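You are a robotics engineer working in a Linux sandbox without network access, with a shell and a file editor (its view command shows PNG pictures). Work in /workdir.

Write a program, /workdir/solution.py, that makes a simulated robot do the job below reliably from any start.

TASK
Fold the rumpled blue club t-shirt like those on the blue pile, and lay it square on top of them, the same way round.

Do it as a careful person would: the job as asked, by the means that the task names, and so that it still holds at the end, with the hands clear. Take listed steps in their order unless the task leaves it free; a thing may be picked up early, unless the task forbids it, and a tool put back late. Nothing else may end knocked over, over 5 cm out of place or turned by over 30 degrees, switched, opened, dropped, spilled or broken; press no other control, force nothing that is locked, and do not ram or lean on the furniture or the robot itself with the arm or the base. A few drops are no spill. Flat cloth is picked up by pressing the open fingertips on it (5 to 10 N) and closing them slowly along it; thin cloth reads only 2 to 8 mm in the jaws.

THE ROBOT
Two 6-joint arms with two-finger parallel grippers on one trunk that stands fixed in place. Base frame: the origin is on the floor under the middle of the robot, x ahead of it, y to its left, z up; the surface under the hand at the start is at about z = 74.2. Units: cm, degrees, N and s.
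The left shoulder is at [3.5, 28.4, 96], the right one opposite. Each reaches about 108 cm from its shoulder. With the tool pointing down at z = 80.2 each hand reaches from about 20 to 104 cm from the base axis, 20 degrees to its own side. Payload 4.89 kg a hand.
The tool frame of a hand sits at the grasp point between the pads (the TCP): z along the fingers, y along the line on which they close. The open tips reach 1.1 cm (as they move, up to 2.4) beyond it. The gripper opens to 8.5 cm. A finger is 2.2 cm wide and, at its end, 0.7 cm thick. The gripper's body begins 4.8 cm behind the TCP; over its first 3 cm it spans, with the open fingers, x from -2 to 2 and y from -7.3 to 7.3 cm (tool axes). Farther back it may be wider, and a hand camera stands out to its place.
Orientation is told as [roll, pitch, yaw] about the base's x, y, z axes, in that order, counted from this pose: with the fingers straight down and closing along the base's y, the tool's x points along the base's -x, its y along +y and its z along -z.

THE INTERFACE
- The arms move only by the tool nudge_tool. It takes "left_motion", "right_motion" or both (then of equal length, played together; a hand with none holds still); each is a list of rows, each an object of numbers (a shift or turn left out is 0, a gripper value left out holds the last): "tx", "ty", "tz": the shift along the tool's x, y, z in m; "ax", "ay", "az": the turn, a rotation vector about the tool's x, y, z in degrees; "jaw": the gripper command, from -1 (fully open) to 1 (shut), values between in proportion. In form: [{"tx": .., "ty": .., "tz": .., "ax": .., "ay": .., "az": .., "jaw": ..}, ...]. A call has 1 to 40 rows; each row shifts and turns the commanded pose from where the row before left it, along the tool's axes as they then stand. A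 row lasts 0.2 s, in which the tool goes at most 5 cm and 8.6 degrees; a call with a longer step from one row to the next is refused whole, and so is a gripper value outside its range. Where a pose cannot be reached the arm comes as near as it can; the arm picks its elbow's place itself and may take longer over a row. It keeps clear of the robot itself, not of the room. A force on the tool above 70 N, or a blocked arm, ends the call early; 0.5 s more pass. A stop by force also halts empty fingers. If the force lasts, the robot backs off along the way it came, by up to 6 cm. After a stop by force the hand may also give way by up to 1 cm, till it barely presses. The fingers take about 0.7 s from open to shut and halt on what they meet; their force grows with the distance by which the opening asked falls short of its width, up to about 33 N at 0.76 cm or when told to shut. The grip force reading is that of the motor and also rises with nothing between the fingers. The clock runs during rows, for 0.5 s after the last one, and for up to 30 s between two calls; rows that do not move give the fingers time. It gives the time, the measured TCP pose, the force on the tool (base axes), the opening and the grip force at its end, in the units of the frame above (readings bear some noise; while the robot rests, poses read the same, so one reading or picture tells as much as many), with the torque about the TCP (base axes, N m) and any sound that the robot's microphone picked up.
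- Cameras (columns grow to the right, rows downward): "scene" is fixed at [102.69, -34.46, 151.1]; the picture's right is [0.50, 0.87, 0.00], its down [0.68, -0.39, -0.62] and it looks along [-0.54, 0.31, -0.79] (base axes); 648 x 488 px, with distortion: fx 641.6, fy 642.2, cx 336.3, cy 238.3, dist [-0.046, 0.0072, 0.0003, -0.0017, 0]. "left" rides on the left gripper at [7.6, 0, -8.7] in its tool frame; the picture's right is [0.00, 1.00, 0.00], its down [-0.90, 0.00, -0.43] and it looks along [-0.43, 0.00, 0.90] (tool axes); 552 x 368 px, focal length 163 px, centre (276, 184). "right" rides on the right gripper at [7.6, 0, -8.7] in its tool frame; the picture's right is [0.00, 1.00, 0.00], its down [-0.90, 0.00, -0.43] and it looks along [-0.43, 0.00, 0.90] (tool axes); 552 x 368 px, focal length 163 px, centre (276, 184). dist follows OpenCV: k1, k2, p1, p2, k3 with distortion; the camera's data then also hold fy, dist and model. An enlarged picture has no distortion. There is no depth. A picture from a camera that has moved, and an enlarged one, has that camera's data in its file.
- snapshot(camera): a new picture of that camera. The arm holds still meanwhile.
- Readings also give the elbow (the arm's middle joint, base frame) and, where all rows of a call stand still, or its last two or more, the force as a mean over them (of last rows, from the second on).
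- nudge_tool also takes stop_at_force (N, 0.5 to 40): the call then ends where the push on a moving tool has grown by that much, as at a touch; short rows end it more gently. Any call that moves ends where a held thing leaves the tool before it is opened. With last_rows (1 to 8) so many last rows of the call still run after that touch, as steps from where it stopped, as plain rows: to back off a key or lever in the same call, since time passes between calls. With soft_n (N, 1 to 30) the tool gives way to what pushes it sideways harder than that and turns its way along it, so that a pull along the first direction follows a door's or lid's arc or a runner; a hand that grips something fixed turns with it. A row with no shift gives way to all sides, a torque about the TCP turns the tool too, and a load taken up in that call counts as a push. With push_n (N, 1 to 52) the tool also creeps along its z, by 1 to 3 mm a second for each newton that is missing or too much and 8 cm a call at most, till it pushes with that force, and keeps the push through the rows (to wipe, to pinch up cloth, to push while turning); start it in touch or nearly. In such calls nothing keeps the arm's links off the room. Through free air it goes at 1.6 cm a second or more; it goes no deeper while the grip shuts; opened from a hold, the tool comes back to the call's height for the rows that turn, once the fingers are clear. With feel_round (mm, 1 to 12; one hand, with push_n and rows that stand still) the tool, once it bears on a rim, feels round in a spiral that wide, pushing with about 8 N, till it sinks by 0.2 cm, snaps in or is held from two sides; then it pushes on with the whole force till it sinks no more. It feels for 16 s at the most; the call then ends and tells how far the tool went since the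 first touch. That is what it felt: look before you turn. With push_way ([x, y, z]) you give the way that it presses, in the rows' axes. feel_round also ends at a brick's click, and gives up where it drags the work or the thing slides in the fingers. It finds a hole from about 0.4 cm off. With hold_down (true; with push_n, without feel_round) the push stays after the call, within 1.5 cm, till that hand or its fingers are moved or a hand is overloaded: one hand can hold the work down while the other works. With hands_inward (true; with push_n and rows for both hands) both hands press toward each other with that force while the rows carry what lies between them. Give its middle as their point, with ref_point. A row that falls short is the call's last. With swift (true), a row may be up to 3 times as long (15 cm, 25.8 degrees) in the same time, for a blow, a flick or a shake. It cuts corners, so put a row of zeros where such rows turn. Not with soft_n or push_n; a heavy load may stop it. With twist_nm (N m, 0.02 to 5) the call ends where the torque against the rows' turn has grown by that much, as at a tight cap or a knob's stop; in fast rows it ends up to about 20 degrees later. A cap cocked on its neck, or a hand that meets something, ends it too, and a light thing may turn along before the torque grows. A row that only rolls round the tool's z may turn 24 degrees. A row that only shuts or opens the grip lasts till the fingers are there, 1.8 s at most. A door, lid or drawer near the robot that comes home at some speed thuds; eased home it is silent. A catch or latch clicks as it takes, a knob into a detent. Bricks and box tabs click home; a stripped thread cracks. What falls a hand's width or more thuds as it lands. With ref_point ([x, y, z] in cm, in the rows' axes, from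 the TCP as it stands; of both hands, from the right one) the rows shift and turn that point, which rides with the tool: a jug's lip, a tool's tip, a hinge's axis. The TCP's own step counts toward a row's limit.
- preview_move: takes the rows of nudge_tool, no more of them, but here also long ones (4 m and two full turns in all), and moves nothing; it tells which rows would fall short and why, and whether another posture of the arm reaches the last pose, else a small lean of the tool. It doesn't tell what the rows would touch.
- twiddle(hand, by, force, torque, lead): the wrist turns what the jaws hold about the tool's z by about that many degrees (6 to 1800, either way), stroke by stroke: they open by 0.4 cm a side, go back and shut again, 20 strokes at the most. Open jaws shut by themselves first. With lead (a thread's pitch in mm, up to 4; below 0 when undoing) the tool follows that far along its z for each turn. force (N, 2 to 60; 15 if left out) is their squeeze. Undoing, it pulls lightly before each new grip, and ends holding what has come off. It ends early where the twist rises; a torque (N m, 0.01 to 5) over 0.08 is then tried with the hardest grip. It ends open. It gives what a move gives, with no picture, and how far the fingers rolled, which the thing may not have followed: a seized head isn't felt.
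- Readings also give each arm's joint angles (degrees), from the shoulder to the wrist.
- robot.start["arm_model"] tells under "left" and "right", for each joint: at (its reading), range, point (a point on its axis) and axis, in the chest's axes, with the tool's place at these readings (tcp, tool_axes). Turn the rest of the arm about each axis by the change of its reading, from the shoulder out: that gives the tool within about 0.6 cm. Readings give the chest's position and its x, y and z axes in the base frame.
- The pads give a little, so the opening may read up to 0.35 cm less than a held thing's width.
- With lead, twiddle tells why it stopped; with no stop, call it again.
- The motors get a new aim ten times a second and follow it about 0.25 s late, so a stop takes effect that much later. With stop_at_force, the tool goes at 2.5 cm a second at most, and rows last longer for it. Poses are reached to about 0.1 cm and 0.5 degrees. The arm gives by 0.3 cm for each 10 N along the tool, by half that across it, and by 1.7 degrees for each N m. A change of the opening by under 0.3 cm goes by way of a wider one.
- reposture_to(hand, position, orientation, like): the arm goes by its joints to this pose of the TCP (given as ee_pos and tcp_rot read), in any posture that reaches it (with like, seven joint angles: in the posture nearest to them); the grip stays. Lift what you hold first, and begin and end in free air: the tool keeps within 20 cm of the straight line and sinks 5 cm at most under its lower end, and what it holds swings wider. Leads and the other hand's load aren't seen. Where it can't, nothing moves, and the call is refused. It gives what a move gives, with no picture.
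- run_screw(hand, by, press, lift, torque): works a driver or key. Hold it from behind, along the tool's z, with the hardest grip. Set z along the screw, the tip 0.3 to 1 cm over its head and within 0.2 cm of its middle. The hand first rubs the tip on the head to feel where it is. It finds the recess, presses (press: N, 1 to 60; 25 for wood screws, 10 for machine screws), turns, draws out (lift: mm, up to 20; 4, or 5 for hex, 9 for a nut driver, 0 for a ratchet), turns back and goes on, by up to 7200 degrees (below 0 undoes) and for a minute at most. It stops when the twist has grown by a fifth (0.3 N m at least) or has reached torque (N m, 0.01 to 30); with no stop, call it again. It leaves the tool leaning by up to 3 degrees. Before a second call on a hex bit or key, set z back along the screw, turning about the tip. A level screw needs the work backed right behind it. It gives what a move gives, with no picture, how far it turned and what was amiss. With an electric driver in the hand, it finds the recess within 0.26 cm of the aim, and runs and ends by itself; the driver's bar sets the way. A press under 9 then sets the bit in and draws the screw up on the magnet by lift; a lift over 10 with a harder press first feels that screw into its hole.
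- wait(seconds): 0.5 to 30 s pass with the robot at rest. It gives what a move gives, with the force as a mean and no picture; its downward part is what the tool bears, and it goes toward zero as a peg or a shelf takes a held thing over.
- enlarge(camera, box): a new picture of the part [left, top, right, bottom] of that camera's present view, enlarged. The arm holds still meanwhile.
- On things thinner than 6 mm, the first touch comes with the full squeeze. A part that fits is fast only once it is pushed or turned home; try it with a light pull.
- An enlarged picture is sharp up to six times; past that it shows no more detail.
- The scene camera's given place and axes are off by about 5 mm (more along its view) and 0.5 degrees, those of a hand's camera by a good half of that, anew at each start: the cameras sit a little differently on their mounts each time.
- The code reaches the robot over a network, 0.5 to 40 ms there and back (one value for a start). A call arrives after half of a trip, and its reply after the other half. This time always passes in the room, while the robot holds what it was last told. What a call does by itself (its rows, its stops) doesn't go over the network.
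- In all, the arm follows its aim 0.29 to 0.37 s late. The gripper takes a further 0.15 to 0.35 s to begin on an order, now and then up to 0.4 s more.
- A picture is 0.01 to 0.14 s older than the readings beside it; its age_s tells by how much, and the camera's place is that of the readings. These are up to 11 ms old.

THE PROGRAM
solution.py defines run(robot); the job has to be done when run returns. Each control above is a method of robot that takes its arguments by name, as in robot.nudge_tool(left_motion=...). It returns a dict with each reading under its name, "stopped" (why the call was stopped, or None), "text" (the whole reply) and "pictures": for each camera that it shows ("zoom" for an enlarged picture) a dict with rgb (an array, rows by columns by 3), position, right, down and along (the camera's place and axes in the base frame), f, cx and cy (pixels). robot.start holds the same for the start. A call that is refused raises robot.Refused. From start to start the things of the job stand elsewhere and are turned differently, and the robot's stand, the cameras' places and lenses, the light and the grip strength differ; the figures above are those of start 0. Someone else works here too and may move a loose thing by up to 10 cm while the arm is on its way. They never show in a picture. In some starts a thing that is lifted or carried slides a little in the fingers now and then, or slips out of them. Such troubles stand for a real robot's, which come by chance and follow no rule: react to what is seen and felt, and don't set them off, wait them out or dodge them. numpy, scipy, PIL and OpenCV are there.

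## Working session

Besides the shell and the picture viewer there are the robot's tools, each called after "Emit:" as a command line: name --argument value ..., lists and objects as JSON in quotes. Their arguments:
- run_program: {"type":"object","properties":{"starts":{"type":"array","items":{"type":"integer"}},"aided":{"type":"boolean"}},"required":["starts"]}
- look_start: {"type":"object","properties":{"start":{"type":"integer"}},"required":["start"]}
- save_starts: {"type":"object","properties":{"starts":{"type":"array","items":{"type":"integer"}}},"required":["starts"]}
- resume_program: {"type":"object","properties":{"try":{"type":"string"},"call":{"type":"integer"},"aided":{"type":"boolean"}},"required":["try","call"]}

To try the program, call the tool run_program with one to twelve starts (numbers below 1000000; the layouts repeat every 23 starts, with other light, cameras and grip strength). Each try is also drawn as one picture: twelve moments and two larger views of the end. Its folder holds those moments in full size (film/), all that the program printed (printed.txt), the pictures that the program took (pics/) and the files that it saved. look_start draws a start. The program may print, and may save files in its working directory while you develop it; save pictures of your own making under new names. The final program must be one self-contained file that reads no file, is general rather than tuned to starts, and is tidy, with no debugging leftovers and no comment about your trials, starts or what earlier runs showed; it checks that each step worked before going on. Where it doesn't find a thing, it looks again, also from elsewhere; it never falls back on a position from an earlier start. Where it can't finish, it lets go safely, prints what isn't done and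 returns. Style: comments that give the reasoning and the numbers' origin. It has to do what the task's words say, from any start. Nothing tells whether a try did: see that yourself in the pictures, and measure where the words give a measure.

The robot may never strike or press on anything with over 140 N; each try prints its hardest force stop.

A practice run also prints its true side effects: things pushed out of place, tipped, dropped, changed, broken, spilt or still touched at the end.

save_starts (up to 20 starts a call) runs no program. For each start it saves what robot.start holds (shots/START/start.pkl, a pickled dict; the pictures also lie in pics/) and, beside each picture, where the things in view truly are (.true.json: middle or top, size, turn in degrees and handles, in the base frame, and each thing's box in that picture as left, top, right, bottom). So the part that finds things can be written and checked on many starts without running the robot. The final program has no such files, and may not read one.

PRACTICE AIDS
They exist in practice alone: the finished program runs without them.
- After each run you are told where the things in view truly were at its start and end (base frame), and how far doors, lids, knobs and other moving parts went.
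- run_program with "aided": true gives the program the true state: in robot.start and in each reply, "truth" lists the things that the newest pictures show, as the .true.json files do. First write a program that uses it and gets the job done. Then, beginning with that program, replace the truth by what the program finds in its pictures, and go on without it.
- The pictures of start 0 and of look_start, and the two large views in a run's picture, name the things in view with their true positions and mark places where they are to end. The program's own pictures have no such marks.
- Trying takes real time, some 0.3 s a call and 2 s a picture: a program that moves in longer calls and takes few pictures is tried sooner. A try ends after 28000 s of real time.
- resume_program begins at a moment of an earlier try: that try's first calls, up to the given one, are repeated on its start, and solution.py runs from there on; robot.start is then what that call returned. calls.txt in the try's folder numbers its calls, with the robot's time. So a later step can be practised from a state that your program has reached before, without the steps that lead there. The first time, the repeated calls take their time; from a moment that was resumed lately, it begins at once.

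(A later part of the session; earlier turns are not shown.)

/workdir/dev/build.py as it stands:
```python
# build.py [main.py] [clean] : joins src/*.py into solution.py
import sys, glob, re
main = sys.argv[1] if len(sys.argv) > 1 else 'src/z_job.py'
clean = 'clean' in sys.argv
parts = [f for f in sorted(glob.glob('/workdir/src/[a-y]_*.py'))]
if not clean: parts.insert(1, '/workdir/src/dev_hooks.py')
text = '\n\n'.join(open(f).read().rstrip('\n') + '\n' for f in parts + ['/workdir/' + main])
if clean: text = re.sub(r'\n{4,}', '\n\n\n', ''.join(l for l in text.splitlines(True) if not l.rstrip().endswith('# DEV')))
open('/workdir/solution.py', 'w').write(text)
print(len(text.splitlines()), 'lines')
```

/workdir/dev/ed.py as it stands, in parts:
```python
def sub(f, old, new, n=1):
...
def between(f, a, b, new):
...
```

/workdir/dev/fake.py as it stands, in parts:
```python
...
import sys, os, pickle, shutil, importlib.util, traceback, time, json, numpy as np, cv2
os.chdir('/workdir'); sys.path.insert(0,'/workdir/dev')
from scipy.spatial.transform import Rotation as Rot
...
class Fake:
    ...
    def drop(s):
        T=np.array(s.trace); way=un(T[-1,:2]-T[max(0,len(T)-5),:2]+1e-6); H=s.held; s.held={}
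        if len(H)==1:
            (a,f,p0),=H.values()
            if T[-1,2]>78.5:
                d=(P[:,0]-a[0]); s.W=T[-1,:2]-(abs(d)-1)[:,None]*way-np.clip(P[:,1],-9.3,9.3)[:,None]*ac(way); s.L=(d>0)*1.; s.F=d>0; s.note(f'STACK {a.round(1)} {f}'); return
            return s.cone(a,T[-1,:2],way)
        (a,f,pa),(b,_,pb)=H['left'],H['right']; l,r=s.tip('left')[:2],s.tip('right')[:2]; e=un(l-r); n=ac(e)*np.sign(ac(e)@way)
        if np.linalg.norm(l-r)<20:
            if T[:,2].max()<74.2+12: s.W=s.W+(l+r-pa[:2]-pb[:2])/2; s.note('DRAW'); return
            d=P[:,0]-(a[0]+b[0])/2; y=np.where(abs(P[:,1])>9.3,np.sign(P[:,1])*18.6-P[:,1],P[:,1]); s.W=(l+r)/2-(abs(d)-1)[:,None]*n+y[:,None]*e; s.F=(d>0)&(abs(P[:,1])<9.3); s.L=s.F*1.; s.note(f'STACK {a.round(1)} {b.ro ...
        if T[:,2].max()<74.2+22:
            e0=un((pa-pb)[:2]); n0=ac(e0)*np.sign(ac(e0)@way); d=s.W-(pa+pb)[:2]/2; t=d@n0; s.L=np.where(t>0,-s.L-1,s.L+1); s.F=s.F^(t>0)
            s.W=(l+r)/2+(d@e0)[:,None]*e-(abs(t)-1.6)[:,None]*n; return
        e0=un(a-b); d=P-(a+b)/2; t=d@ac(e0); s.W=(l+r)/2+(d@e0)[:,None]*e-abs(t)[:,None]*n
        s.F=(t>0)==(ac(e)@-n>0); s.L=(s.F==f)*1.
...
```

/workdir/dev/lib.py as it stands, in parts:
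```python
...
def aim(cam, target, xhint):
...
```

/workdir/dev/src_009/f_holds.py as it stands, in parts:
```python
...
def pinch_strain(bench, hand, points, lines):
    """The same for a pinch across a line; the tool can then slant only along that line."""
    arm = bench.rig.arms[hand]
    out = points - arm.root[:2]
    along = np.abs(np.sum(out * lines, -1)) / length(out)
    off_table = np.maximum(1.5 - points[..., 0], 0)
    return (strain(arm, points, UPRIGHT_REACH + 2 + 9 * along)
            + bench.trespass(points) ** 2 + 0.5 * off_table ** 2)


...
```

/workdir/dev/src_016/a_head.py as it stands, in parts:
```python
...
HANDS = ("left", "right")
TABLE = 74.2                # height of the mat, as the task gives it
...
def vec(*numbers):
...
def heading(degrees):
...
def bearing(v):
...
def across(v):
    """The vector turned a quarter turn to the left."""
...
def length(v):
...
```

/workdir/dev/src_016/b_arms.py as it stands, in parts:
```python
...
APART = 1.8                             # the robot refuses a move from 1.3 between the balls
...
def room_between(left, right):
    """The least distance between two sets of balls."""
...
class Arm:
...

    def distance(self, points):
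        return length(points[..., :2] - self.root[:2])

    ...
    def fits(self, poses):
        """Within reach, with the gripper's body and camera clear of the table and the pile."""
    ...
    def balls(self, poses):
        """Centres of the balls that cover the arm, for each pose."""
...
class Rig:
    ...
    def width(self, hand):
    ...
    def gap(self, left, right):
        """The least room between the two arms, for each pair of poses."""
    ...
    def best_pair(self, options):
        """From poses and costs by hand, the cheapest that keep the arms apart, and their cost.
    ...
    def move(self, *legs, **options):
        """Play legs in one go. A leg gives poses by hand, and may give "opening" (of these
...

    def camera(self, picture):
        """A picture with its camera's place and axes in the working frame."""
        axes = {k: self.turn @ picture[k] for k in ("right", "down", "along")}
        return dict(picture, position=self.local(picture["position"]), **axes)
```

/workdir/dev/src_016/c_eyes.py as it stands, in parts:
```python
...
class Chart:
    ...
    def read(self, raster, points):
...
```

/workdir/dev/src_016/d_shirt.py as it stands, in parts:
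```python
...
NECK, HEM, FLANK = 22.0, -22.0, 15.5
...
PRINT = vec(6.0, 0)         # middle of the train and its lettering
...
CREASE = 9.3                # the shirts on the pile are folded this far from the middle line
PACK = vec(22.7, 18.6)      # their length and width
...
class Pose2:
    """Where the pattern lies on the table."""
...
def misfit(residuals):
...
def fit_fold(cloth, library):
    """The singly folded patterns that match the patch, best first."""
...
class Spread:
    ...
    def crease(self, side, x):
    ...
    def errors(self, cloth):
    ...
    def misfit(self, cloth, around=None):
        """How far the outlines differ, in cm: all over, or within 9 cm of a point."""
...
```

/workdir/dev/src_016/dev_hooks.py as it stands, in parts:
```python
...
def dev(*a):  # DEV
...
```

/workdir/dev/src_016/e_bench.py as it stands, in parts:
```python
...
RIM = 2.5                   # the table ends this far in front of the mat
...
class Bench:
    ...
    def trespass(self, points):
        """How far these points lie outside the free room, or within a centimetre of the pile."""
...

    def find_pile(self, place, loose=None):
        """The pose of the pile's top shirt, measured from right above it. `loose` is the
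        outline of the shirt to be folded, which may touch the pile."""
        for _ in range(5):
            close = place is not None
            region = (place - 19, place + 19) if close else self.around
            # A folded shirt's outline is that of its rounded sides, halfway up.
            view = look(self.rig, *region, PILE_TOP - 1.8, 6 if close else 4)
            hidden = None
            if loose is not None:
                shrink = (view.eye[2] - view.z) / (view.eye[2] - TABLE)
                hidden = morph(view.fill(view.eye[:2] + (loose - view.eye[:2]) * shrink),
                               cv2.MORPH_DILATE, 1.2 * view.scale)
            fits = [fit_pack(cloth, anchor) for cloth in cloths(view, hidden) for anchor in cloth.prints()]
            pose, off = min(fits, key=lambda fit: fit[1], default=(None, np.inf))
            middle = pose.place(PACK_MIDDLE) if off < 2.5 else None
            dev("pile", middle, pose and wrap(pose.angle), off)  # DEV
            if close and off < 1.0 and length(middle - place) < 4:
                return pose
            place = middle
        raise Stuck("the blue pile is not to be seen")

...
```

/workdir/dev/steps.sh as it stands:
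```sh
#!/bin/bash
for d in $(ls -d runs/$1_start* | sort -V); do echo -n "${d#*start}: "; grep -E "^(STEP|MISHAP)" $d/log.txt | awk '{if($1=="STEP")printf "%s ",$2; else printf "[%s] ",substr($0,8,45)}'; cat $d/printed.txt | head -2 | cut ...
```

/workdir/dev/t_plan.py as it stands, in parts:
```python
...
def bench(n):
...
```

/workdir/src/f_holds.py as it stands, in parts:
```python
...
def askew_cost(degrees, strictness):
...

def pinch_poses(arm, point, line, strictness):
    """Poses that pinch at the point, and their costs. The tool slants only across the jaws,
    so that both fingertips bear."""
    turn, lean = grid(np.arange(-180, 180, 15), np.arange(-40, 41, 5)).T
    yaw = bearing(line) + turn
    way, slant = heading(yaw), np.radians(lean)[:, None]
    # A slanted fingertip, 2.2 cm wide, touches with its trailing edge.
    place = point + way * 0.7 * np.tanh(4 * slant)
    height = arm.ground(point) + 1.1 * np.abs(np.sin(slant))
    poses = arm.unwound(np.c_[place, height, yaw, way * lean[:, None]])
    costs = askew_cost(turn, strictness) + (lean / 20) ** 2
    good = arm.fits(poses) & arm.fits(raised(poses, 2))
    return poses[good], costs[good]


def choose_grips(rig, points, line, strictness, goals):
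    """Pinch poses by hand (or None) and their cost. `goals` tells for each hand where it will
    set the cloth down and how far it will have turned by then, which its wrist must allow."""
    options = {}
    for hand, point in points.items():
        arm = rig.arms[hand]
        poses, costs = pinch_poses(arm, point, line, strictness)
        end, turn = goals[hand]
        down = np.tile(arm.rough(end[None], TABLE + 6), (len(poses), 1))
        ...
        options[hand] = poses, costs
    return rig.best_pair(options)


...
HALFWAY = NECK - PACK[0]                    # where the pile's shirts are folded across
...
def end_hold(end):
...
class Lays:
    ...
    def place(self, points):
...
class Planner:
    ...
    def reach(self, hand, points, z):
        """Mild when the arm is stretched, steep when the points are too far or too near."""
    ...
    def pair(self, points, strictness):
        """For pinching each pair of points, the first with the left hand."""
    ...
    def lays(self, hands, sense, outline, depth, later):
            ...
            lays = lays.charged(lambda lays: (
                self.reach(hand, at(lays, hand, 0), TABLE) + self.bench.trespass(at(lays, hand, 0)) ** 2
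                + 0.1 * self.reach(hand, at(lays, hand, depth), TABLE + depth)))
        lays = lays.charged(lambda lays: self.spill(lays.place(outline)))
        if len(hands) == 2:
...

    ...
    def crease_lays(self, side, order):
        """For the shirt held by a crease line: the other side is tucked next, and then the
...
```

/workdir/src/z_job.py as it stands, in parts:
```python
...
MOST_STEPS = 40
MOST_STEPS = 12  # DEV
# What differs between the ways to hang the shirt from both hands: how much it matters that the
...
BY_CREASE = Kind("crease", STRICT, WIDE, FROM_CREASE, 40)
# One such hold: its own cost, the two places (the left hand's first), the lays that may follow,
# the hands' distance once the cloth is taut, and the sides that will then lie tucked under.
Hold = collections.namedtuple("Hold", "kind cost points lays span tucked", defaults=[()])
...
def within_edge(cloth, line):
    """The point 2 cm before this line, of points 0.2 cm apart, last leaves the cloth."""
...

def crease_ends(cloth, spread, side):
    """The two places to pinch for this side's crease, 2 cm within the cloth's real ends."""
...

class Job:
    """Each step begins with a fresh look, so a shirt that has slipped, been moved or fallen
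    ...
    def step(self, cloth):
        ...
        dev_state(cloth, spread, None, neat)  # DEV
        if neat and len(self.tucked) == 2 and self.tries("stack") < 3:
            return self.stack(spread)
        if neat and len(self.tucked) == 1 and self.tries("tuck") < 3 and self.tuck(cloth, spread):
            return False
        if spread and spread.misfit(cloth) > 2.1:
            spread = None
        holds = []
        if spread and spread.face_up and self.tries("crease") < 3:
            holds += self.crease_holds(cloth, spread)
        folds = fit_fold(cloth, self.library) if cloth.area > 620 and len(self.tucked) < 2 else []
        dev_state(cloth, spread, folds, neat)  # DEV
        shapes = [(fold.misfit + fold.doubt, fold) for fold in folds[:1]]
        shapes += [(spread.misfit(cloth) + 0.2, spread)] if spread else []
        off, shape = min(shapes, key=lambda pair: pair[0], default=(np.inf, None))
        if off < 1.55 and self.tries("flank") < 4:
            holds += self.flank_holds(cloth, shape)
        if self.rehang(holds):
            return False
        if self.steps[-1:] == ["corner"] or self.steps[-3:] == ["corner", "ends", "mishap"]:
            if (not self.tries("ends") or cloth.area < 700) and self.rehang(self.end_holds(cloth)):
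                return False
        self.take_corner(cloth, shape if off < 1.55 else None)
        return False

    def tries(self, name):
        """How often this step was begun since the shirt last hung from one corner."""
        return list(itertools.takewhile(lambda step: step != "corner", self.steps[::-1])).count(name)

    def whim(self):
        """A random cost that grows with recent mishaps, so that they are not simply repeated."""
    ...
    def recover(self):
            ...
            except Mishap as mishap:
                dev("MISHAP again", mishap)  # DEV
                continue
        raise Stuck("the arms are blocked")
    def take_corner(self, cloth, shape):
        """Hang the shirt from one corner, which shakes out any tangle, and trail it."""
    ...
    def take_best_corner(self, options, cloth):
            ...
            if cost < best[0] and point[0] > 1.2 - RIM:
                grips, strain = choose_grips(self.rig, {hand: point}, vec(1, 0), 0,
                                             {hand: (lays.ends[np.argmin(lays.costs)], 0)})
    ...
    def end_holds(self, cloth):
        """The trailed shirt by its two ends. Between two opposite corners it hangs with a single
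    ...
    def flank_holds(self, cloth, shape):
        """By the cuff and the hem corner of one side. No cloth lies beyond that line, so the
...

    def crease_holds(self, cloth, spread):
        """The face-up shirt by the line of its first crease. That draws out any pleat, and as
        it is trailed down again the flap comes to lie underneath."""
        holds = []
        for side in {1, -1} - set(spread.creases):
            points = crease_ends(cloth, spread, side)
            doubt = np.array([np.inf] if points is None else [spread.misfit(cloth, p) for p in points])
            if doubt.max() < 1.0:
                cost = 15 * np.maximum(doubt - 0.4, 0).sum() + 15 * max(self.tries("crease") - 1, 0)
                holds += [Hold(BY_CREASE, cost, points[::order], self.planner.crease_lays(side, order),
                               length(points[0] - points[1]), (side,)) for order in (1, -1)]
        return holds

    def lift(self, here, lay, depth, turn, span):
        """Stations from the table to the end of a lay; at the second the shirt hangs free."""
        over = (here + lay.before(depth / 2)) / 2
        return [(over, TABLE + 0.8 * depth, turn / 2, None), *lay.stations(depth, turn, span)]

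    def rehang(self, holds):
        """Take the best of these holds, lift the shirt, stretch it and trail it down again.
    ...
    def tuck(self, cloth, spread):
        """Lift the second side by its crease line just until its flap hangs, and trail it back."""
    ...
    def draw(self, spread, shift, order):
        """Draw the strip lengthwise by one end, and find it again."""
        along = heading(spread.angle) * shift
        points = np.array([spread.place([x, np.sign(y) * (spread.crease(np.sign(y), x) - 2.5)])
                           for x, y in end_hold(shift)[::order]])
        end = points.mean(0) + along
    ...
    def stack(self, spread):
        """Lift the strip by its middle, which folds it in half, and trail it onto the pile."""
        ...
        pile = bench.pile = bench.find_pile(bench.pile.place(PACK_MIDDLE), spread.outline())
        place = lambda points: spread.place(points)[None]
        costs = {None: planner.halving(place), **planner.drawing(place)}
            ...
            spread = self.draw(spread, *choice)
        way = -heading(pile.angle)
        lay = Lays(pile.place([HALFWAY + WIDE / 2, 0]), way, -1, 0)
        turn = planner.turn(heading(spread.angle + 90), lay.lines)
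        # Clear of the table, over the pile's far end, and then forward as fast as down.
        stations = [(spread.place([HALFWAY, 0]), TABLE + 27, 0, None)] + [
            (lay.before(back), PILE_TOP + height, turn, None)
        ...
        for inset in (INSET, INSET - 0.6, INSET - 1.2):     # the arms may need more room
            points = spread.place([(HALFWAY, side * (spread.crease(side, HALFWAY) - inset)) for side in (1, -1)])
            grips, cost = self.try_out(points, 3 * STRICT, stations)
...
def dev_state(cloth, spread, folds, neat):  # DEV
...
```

```bash
cd /workdir && cat > /tmp/e2.py <<'E'
import sys; sys.path.insert(0,'/workdir/dev')
from ed import *
# strip axis
sub('d_shirt.py', '''    def distance(self, points):
        parts = []''', '''    def width(self, x):
        return self.crease(1, x) + self.crease(-1, x)

    def axis(self):
        """With both sides tucked: the pose of the line that runs midway between the creases."""
        hem, neck = (self.place([x, self.crease(1, x) - self.width(x) / 2]) for x in (HEM, NECK))
        return Pose2(bearing(neck - hem), (neck + hem) / 2)

    def distance(self, points):
        parts = []''')
between('z_job.py', "def crease_ends(", "class Job:", '''def crease_ends(cloth, spread, side, offsets):
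    """The two places to pinch on a line along this side, 2 cm within the cloth's real ends.
    `offsets` tells the line's distance from the middle line, by x."""
    x = np.arange(HEM - 4, NECK + 4, 0.2)
    line = spread.place(np.c_[x, side * np.broadcast_to(offsets(x), x.shape)])
    if np.sum(cloth.distance(line) < 0) > 100:
        return np.array([within_edge(cloth, line), within_edge(cloth, line[::-1])])


def crease_aim(x):
    """Where to pinch for a crease. The soft fold bulges by 0.3 cm, and the hem's corners spread
    by as much again when the strip is halved."""
    return CREASE - np.interp(x, [HEM, NECK], [0.8, 0.3])


def crease_error(spread, side):
    return np.abs(spread.crease(side, CHECKED) - CREASE).max()


def is_neat(cloth, spread):
    """Flat, with nothing sticking out, and creased about where the pile's shirts are."""
    if spread.misfit(cloth) > 0.8 or spread.errors(cloth).max() > 3 or spread.pleat > 3:
        return False
    if len(spread.creases) == 1:
        return crease_error(spread, *spread.creases) < 2.4
    off_centre = spread.crease(1, PRINT[0]) - spread.width(PRINT[0]) / 2
    too_wide = spread.width(CHECKED) - PACK[1]
    return abs(off_centre) < 1.7 and -2.5 < too_wide.min() and too_wide.max() < 2.0


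''')
sub('z_job.py', '''# One such hold:''', '''CHECKED = vec(-18, 0, 18)   # where along the shirt its creases are judged
# One such hold:''')
between('z_job.py', "        if neat and len(self.tucked) == 2 and", "    def tries(", '''        if neat and len(self.tucked) == 2 and self.tries("stack") < 3:
            return self.stack(spread)
        if neat and len(self.tucked) == 1 and self.tries("tuck") < 4 and self.tuck(cloth, spread):
            return False
        if spread and (spread.misfit(cloth) > 2.1 or abs(spread.bend) > 25 or spread.pleat > 10):
            spread = None
        holds = []
        if spread and spread.face_up and self.tries("crease") < 6:
            holds += self.crease_holds(cloth, spread)
        # A cone covers up to 670 square cm and a singly folded shirt 730 or more.
        folds = fit_fold(cloth, self.library) if cloth.area > 700 and len(self.tucked) < 2 else []
        dev_state(cloth, spread, folds, neat)  # DEV
        shapes = [(fold.misfit + fold.doubt, fold) for fold in folds[:1]]
        shapes += [(spread.misfit(cloth) + 0.2, spread)] if spread else []
        off, shape = min(shapes, key=lambda pair: pair[0], default=(np.inf, None))
        if off < 1.55 and self.tries("flank") < 4:
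            holds += self.flank_holds(cloth, shape)
        if self.rehang(holds):
            return False
        if self.steps[-1:] == ["corner"] or self.steps[-3:] == ["corner", "ends", "mishap"]:
            if (not self.tries("ends") or cloth.area < 700) and self.rehang(self.end_holds(cloth)):
                return False
        self.take_corner(cloth, shape if off < 1.55 else None)
        return False

''')
between('z_job.py', "    def crease_holds(", "    def lift(", '''    def crease_holds(self, cloth, spread):
        """The face-up shirt by the line of one crease. That draws out any pleat and lets the
        other side fall open, and as it is trailed down again the flap comes to lie underneath."""
        holds = []
        for side in (1, -1):
            if side in spread.creases:      # a good crease is kept, by pinching just within it
                usable = crease_error(spread, side) < 1.5
                points = crease_ends(cloth, spread, side, lambda x: spread.crease(side, x) - 1.2)
            else:                           # the other flap must not reach under this pinch
                usable = spread.crease(-side, HEM) > 5.5
                points = crease_ends(cloth, spread, side, crease_aim)
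            doubt = np.array([np.inf] if points is None else [spread.misfit(cloth, p) for p in points])
            if usable and doubt.max() < 1.0:
                cost = 15 * np.maximum(doubt - 0.4, 0).sum() + 12 * max(self.streak("crease") - 1, 0)
                holds += [Hold(BY_CREASE, cost, points[::order], self.planner.crease_lays(side, order),
                               length(points[0] - points[1]), (side,)) for order in (1, -1)]
        return holds

''')
sub('z_job.py', '''    def whim(self):''', '''    def streak(self, name):
        """How often this step has just been done in a row."""
        return len(list(itertools.takewhile(lambda step: step == name, self.steps[::-1])))

    def whim(self):''')
sub('z_job.py', '''        points = crease_ends(cloth, spread, side)
        if points is None or points[:, 0].min() < 1.2 - RIM:''', '''        # Half of the first crease's error is made up for, to keep the width.
        points = crease_ends(cloth, spread, side,
                             lambda x: crease_aim(x) + 0.5 * (CREASE - spread.crease(-side, x)))
        if points is None or points[:, 0].min() < 1.2 - RIM:''')
# stack along the silhouette's axis
sub('z_job.py', '''        along = heading(spread.angle) * shift
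        points = np.array([spread.place([x, np.sign(y) * (spread.crease(np.sign(y), x) - 2.5)])
                           for x, y in end_hold(shift)[::order]])''', '''        along = heading(spread.axis().angle) * shift
        points = spread.axis().place(end_hold(shift)[::order])''')
sub('z_job.py', "place = lambda points: spread.place(points)[None]", "place = lambda points: spread.axis().place(points)[None]")
sub('z_job.py', '''        way = -heading(pile.angle)
''', '''        axis, way = spread.axis(), -heading(pile.angle)
''')
sub('z_job.py', "heading(spread.angle + 90), lay.lines)", "heading(axis.angle + 90), lay.lines)")
sub('z_job.py', "[(spread.place([HALFWAY, 0]), TABLE + 27", "[(axis.place([HALFWAY, 0]), TABLE + 27")
sub('z_job.py', "points = spread.place([(HALFWAY, side * (spread.crease(side, HALFWAY) - inset)) for side in (1, -1)])",
 "points = axis.place([(HALFWAY, side * (spread.width(HALFWAY) / 2 - inset)) for side in (1, -1)])")
# fingers and hands keep off what stands round the mat
sub('f_holds.py', "def pinch_poses(arm, point, line, strictness):", "def pinch_poses(bench, arm, point, line, strictness):")
sub('f_holds.py', '''    costs = askew_cost(turn, strictness) + (lean / 20) ** 2
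    good = arm.fits(poses)''', '''    fingers = np.array([place + side * 3.7 * across(way) for side in (1, -1)])
    costs = (askew_cost(turn, strictness) + (lean / 20) ** 2
             + 4 * np.clip(bench.trespass(fingers).max(0) - bench.trespass(point), 0, 2))
    good = arm.fits(poses)''')
sub('f_holds.py', "def choose_grips(rig, points", "def choose_grips(bench, points")
sub('f_holds.py', '''        arm = rig.arms[hand]
        poses, costs = pinch_poses(arm,''', '''        arm = bench.rig.arms[hand]
        poses, costs = pinch_poses(bench, arm,''')
sub('f_holds.py', "    return rig.best_pair(options)", "    return bench.rig.best_pair(options)")
sub('z_job.py', "choose_grips(self.rig,", "choose_grips(self.bench,", 2)
sub('f_holds.py', '''                self.reach(hand, at(lays, hand, 0), TABLE) + self.bench.trespass(at(lays, hand, 0)) ** 2
''', '''                self.reach(hand, at(lays, hand, 0), TABLE) + self.bench.trespass(at(lays, hand, 0)) ** 2
                + 0.3 * self.bench.hemmed_in(at(lays, hand, 0)) ** 2
''')
sub('e_bench.py', '''    def find_pile(self''', '''    def hemmed_in(self, points):
        """How much these points lack of the 5 cm that a pinch needs from what may stand round
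        the free room. Nothing stands at the front."""
        return np.clip(self.chart.read(self.room, np.maximum(points, [6, -np.inf])) + 5, 0, 5)

    def find_pile(self''')
# escape
sub('b_arms.py', '''    def camera(self, picture):''', '''    def part(self):
        """Step the arms apart; once they are close, the robot refuses any way that is not."""
        steps = np.diag([3.0, 3, 3, 15, 8, 8])
        steps = np.vstack([np.zeros(6), steps, -steps[[0, 1, 3, 4, 5]]])
        for _ in range(4):
            if self.gap(**self.aim)[0] > APART + 4:
                break
            left, right = (np.vstack([self.aim[h], (self.aim[h] + steps)[self.arms[h].fits(self.aim[h] + steps)]])
                           for h in HANDS)
            room = room_between(self.arms["left"].balls(left)[:, None], self.arms["right"].balls(right))
            i, j = np.unravel_index(np.argmax(room), room.shape)
            self.move(dict(left=left[i], right=right[j]))

    def camera(self, picture):''')
sub('z_job.py', '''                dev("MISHAP again", mishap)  # DEV
                continue''', '''                dev("MISHAP again", mishap)  # DEV
                rig.part()''')
sub('z_job.py', "MOST_STEPS = 12  # DEV", "MOST_STEPS = 14  # DEV")
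E
python3 /tmp/e2.py && sed -i '/shoulders/d' dev/t_plan.py && sed -i 's/(abs(t)-1.6)/(abs(t)+0.5)/' dev/fake.py && python3 dev/build.py && (timeout 500 python3 dev/fake.py 0 2 5 9 & timeout 500 python3 dev/fake.py 1 4 14 22; wait)
```

```text
1910 lines
0 147s cpu5 gap2 corner ends flank crease tuck stack ['STACK [-1.   4.2] [-0.8 -4.4] True']
1 168s cpu6 gap3 corner ends flank flank crease tuck stack ['STACK [-0.8  4.2] [-0.8 -4.2] True']
2 173s cpu5 gap2 corner ends flank crease tuck draw stack ['DRAW', 'STACK [-0.4  5.2] [-1.  -4.2] True']
4 173s cpu5 gap2 corner ends flank crease tuck draw stack ['DRAW', 'STACK [-0.2  4.4] [-0.8 -4. ] True']
5 170s cpu6 gap4 corner ends flank flank crease tuck stack ['STACK [-0.6  3.8] [-0.8 -4.6] True']
14 148s cpu6 gap3 corner ends flank crease tuck stack ['STACK [-0.6  4.2] [-0.8 -4.2] True']
9 146s cpu5 gap3 corner ends flank crease tuck stack ['STACK [-0.4  3.4] [-0.6 -4.8] True']
22 170s cpu5 gap2 corner ends flank crease tuck draw stack ['DRAW', 'STACK [-0.   3.6] [-0.6 -4.8] True']
```

```bash
cd /workdir && sed -i '/DEV: not square/d' src/z_job.py && python3 dev/build.py
```

```text
1909 lines
```

Emit:
run_program --starts '[29,31,57,38,85,40,87,42,43,44,45,122]' --aided true

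```text
start 29: the program ran to its end; ended at 326 s after 103 calls; force stops 0; side effects: none; picture: runs/018_start29/film.png
truly, at the start (base frame, cm): blue club t-shirt middle [81.2, -30.8, 76.2]; folded blue t-shirt middle [50.0, -26.2, 77.1], turned -89.0 degrees; folded blue t-shirt middle [51.0, -25.8, 75.0], turned -91.0 degrees
truly, at the end (base frame, cm): blue club t-shirt middle [50.4, -26.3, 79.3]

start 31: the program ran to its end; ended at 207 s after 72 calls; force stops 0; side effects: none; picture: runs/018_start31/film.png
truly, at the start (base frame, cm): blue club t-shirt middle [72.8, 24.7, 76.2]; folded blue t-shirt middle [53.9, 2.6, 77.1], turned -44.0 degrees; folded blue t-shirt middle [54.3, 3.6, 75.0], turned -46.0 degrees; door lever middle [82.1, 76.6, 102.1], turned to -0.0 degrees (shut 0.0, open 40.0)
truly, at the end (base frame, cm): blue club t-shirt middle [53.8, 2.0, 79.5]
truly, parts that move: door lever turns from 0 (shut) to 40 (open) degrees: -0 at the start, -0 to -0 on the way, -0 at the end

start 57: the program ran to its end; ended at 271 s after 91 calls; force stops 0; side effects: none; picture: runs/018_start57/film.png
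truly, at the start (base frame, cm): blue club t-shirt middle [75.2, -1.1, 76.2]; folded blue t-shirt middle [45.0, 3.7, 77.1], turned -89.0 degrees; folded blue t-shirt middle [46.0, 4.1, 75.0], turned -91.0 degrees; yellow polishing cloth middle [84.4, -33.7, 75.7]
truly, at the end (base frame, cm): blue club t-shirt middle [44.6, 3.4, 79.6]

start 38: the program ran to its end; ended at 247 s after 83 calls; force stops 0; side effects: none; picture: runs/018_start38/film.png
truly, at the start (base frame, cm): blue club t-shirt middle [87.1, 27.1, 76.2]; folded blue t-shirt middle [61.0, 9.7, 77.1], turned -44.0 degrees; folded blue t-shirt middle [61.4, 10.7, 75.0], turned -46.0 degrees
truly, at the end (base frame, cm): blue club t-shirt middle [60.3, 8.9, 79.3]

start 85: the program ran to its end; ended at 242 s after 81 calls; force stops 0; side effects: none; picture: runs/018_start85/film.png
truly, at the start (base frame, cm): blue club t-shirt middle [70.5, 1.5, 76.2]; yellow polishing cloth middle [79.4, -38.6, 75.7]
truly, at the end (base frame, cm): blue club t-shirt middle [39.7, -0.9, 79.4]
truly, parts that move: door lever turns from 0 (shut) to 40 (open) degrees: -0 at the start, -0 to -0 on the way, -0 at the end

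start 40: the program ran to its end; ended at 460 s after 148 calls; force stops 0; side effects: none; picture: runs/018_start40/film.png
truly, at the start (base frame, cm): blue club t-shirt middle [84.1, 31.4, 76.2]; folded blue t-shirt middle [61.0, 9.7, 77.1], turned -44.0 degrees; folded blue t-shirt middle [61.4, 10.7, 75.0], turned -46.0 degrees; door lever middle [89.1, 83.7, 102.1], turned to -0.0 degrees (shut 0.0, open 40.0)
truly, at the end (base frame, cm): blue club t-shirt middle [95.6, -14.7, 75.2]
truly, parts that move: door lever turns from 0 (shut) to 40 (open) degrees: -0 at the start, -0 to -0 on the way, -0 at the end
The shirt is not folded and stacked: the shirt would not lie as it should

start 87: the program ran to its end; ended at 198 s after 70 calls; force stops 0; side effects: none; picture: runs/018_start87/film.png
truly, at the start (base frame, cm): blue club t-shirt middle [70.8, -5.1, 76.2]; yellow polishing cloth middle [79.4, -38.6, 75.7]; red polishing cloth middle [77.8, -57.9, 76.1]; folded blue t-shirt middle [40.0, -1.3, 77.1], turned -89.0 degrees; folded blue t-shirt middle [41.0, -0.8, 75.0], turned -91.0 degrees
truly, at the end (base frame, cm): blue club t-shirt middle [39.6, -0.9, 79.7]

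start 42: the program ran to its end; ended at 239 s after 84 calls; force stops 0; side effects: none; picture: runs/018_start42/film.png
truly, at the start (base frame, cm): blue club t-shirt middle [72.8, 36.7, 76.2]; folded blue t-shirt middle [50.4, 13.2, 77.1], turned -44.0 degrees; folded blue t-shirt middle [50.8, 14.2, 75.0], turned -46.0 degrees
truly, at the end (base frame, cm): blue club t-shirt middle [50.3, 12.2, 79.4]
truly, parts that move: door lever turns from 0 (shut) to 40 (open) degrees: -0 at the start, -0 to -0 on the way, -0 at the end

start 43: the program ran to its end; ended at 415 s after 142 calls; force stops 0; side effects: none; picture: runs/018_start43/film.png
truly, at the start (base frame, cm): blue club t-shirt middle [73.7, 24.3, 76.2]; door lever middle [82.1, 76.6, 102.1], turned to -0.0 degrees (shut 0.0, open 40.0); folded blue t-shirt middle [53.9, 2.6, 77.1], turned -44.0 degrees; folded blue t-shirt middle [54.3, 3.6, 75.0], turned -46.0 degrees; door middle [61.7, 97.0, 99.9], turned to 0.0 degrees (shut 0.0, open 100.0)
truly, at the end (base frame, cm): blue club t-shirt middle [52.7, 2.2, 79.3]
truly, parts that move: door lever turns from 0 (shut) to 40 (open) degrees: -0 at the start, -0 to -0 on the way, -0 at the end; door turns from 0 (shut) to 100 (open) degrees: 0 at the start, 0 to 0 on the way, 0 at the end

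start 44: the program ran to its end; ended at 308 s after 102 calls; force stops 0; side effects: none; picture: runs/018_start44/film.png
truly, at the start (base frame, cm): blue club t-shirt middle [78.5, 24.8, 76.2]; folded blue t-shirt middle [57.5, 6.2, 77.1], turned -44.0 degrees; folded blue t-shirt middle [57.9, 7.2, 75.0], turned -46.0 degrees
truly, at the end (base frame, cm): blue club t-shirt middle [57.2, 6.3, 79.4]

start 45: the program ran to its end; ended at 537 s after 170 calls; force stops 0; side effects: none; picture: runs/018_start45/film.png
truly, at the start (base frame, cm): blue club t-shirt middle [78.6, -36.7, 76.2]; folded blue t-shirt middle [50.0, -31.2, 77.1], turned -89.0 degrees; folded blue t-shirt middle [51.0, -30.8, 75.0], turned -91.0 degrees
truly, at the end (base frame, cm): blue club t-shirt middle [45.2, -55.1, 76.0]; brown mailer right front ear middle [23.2, 69.4, 74.1], turned to -0.0 degrees (shut 90.0, open 0.0); brown mailer right inner wall middle [30.2, 77.2, 74.1], turned to -0.0 degrees (shut 90.0, open 0.0); brown mailer right wall top middle [27.2, 77.2, 74.1], turned to -0.0 degrees (shut 90.0, open 0.0); folded blue t-shirt middle [50.3, -30.3, 77.1], turned -93.0 degrees; brown mailer right outer wall middle [24.1, 77.2, 74.1], turned to -0.0 degrees (shut 90.0, open 0.0)
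truly, parts that move: brown mailer right front ear turns from 90 (shut) to 0 (open) degrees: -0 at the start, -0 to -0 on the way, -0 at the end; brown mailer right inner wall turns from 90 (shut) to 0 (open) degrees: -0 at the start, -0 to -0 on the way, -0 at the end; brown mailer right outer wall turns from 90 (shut) to 0 (open) degrees: -0 at the start, -0 to -0 on the way, -0 at the end; brown mailer right wall top turns from 90 (shut) to 0 (open) degrees: -0 at the start, -0 to -0 on the way, -0 at the end
The shirt is not folded and stacked: the shirt would not lie as it should

start 122: the program ran to its end; ended at 248 s after 81 calls; force stops 0; side effects: none; picture: runs/018_start122/film.png
truly, at the start (base frame, cm): blue club t-shirt middle [67.7, -8.4, 76.3]; folded blue t-shirt middle [40.0, -1.3, 77.1], turned -89.0 degrees; folded blue t-shirt middle [41.0, -0.9, 75.0], turned -91.0 degrees; yellow polishing cloth middle [79.4, -38.7, 75.7]
truly, at the end (base frame, cm): blue club t-shirt middle [39.3, -1.9, 79.6]
```

```bash
cd /workdir; bash dev/steps.sh 018; grep -H SQUARE runs/018*/log.txt | sed 's/runs.//;s/.log.txt//'; cat dev/last.py; python3 dev/last.py 018 1 300 29 31 57 38 85 87 42 43 44 122 40 45
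```

```text
29: corner ends [nothing in the right hand] ends flank flank crease tuck draw stack 
31: corner ends flank crease tuck stack 
38: corner ends flank crease crease tuck stack 
40: corner ends corner ends corner ends corner ends flank corner ends flank corner ends The shirt is not folded and stacked: the shirt would not lie as it should 
42: corner ends flank flank crease tuck stack 
43: corner ends [nothing in the left hand] ends flank crease tuck corner ends flank flank crease tuck stack 
44: corner ends corner ends flank crease crease tuck stack 
45: corner ends flank corner ends corner ends flank corner ends flank crease tuck draw stack unstack corner The shirt is not folded and stacked: the shirt would not lie as it should 
57: corner ends flank crease flank crease tuck stack 
85: corner ends flank flank crease tuck stack 
87: corner ends flank crease tuck stack 
122: corner ends flank flank crease tuck stack 
018_start122:SQUARE turn 6.1 shift 1.0 print 0.9 off 0.6 overhang 1.6 area 424.8
018_start29:SQUARE turn 0.2 shift 1.1 print 1.8 off 0.6 overhang 1.6 area 445.1
018_start31:SQUARE turn 0.4 shift 0.8 print 1.0 off 0.5 overhang 0.0 area 404.8
018_start38:SQUARE turn 3.5 shift 0.1 print 0.6 off 0.6 overhang 1.0 area 442.1
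018_start42:SQUARE turn 2.2 shift 0.8 print 1.4 off 0.4 overhang 0.5 area 439.6
018_start43:SQUARE turn 2.1 shift 0.2 print 0.6 off 0.4 overhang 1.9 area 435.6
018_start44:SQUARE turn 1.6 shift 0.4 print 0.9 off 0.8 overhang 1.3 area 408.7
018_start45:SQUARE turn 6.2 shift 1.6 print 3.4 off 0.6 overhang 3.8 area 451.4
018_start57:SQUARE turn 1.1 shift 1.0 print 1.8 off 0.9 overhang 0.0 area 402.2
018_start85:SQUARE turn 1.5 shift 0.6 print 0.7 off 0.5 overhang 1.4 area 435.2
018_start87:SQUARE turn 1.0 shift 0.6 print 0.8 off 0.5 overhang 1.4 area 425.4
# last.py RUN N W starts : the last N state pictures (+ final view) per start, labelled with the fit and the next step
import sys, glob, re, numpy as np, cv2
run, N, W = sys.argv[1], int(sys.argv[2]), int(sys.argv[3])
rows=[]
for s in sys.argv[4:]:
    d=f'runs/{run}_start{s}'
    fs=sorted(glob.glob(d+'/s[0-9]*.png')); vs=sorted(glob.glob(d+'/v[0-9]*.png'))
    if vs and (not fs or vs[-1][-6:]>fs[-1][-6:]): fs.append(vs[-1])
    st={}; nx={}; n=0
    for l in open(d+'/log.txt'):
        w=l.split()
        if l.startswith('STATE'): n=int(w[1]); st[n]=' '.join(w[4:]).replace('[ ','[').replace('  ',' ')
        if l.startswith('STEP'): nx[n]=nx.get(n,'')+' '+w[1]
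        if l.startswith('MISHAP'): nx[n]=nx.get(n,'')+'!'
    r=[]
    for f in fs[-N:]:
        im=cv2.imread(f); k=min(W/im.shape[1], W*0.85/im.shape[0]); im=cv2.resize(im,None,fx=k,fy=k,interpolation=cv2.INTER_AREA)
        im=np.pad(im,((0,int(W*.85)+2-im.shape[0]),(0,W+2-im.shape[1]),(0,0))); n=int(f[-6:-4])
        t=st.get(n,''); C=W//6
        for y,lab in ((12,f'{s}/{n}'+nx.get(n,'')),(im.shape[0]-16,t[:C]),(im.shape[0]-5,t[C:])):
            cv2.putText(im,lab,(2,y),0,0.35,(0,0,0),3);cv2.putText(im,lab,(2,y),0,0.35,(255,255,255),1)
        r.append(im)
    while len(r)<N: r.append(r[0]*0)
    rows.append(np.hstack(r))
cv2.imwrite('dev/m.png',np.vstack(rows))
```

View /workdir/dev/m.png

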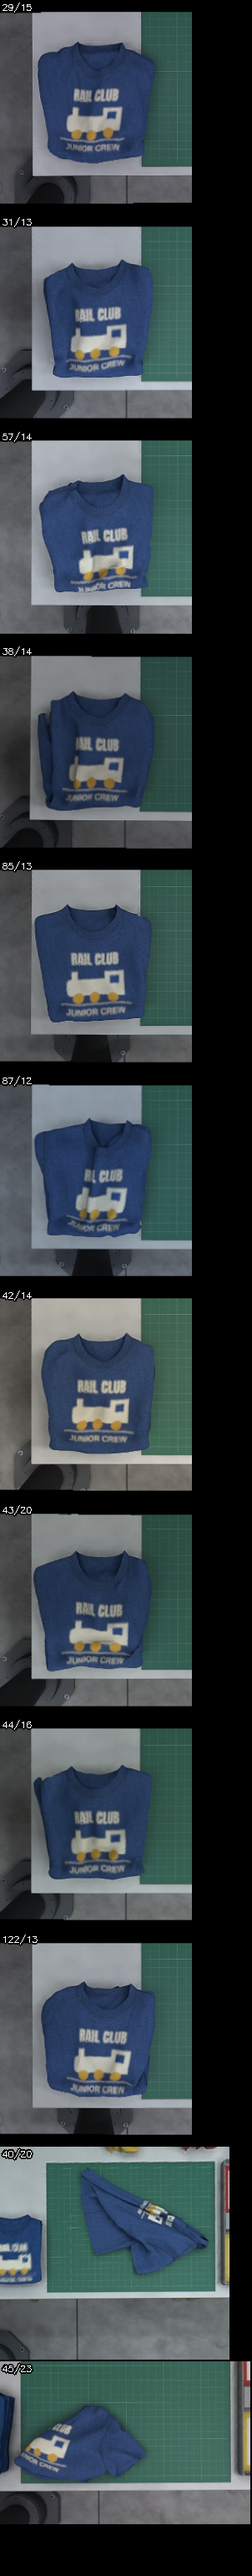

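```bash
cd /workdir && cp -r src dev/src_018 && python3 dev/all.py 018 230 8 40 45
```

```text
(no output)
```

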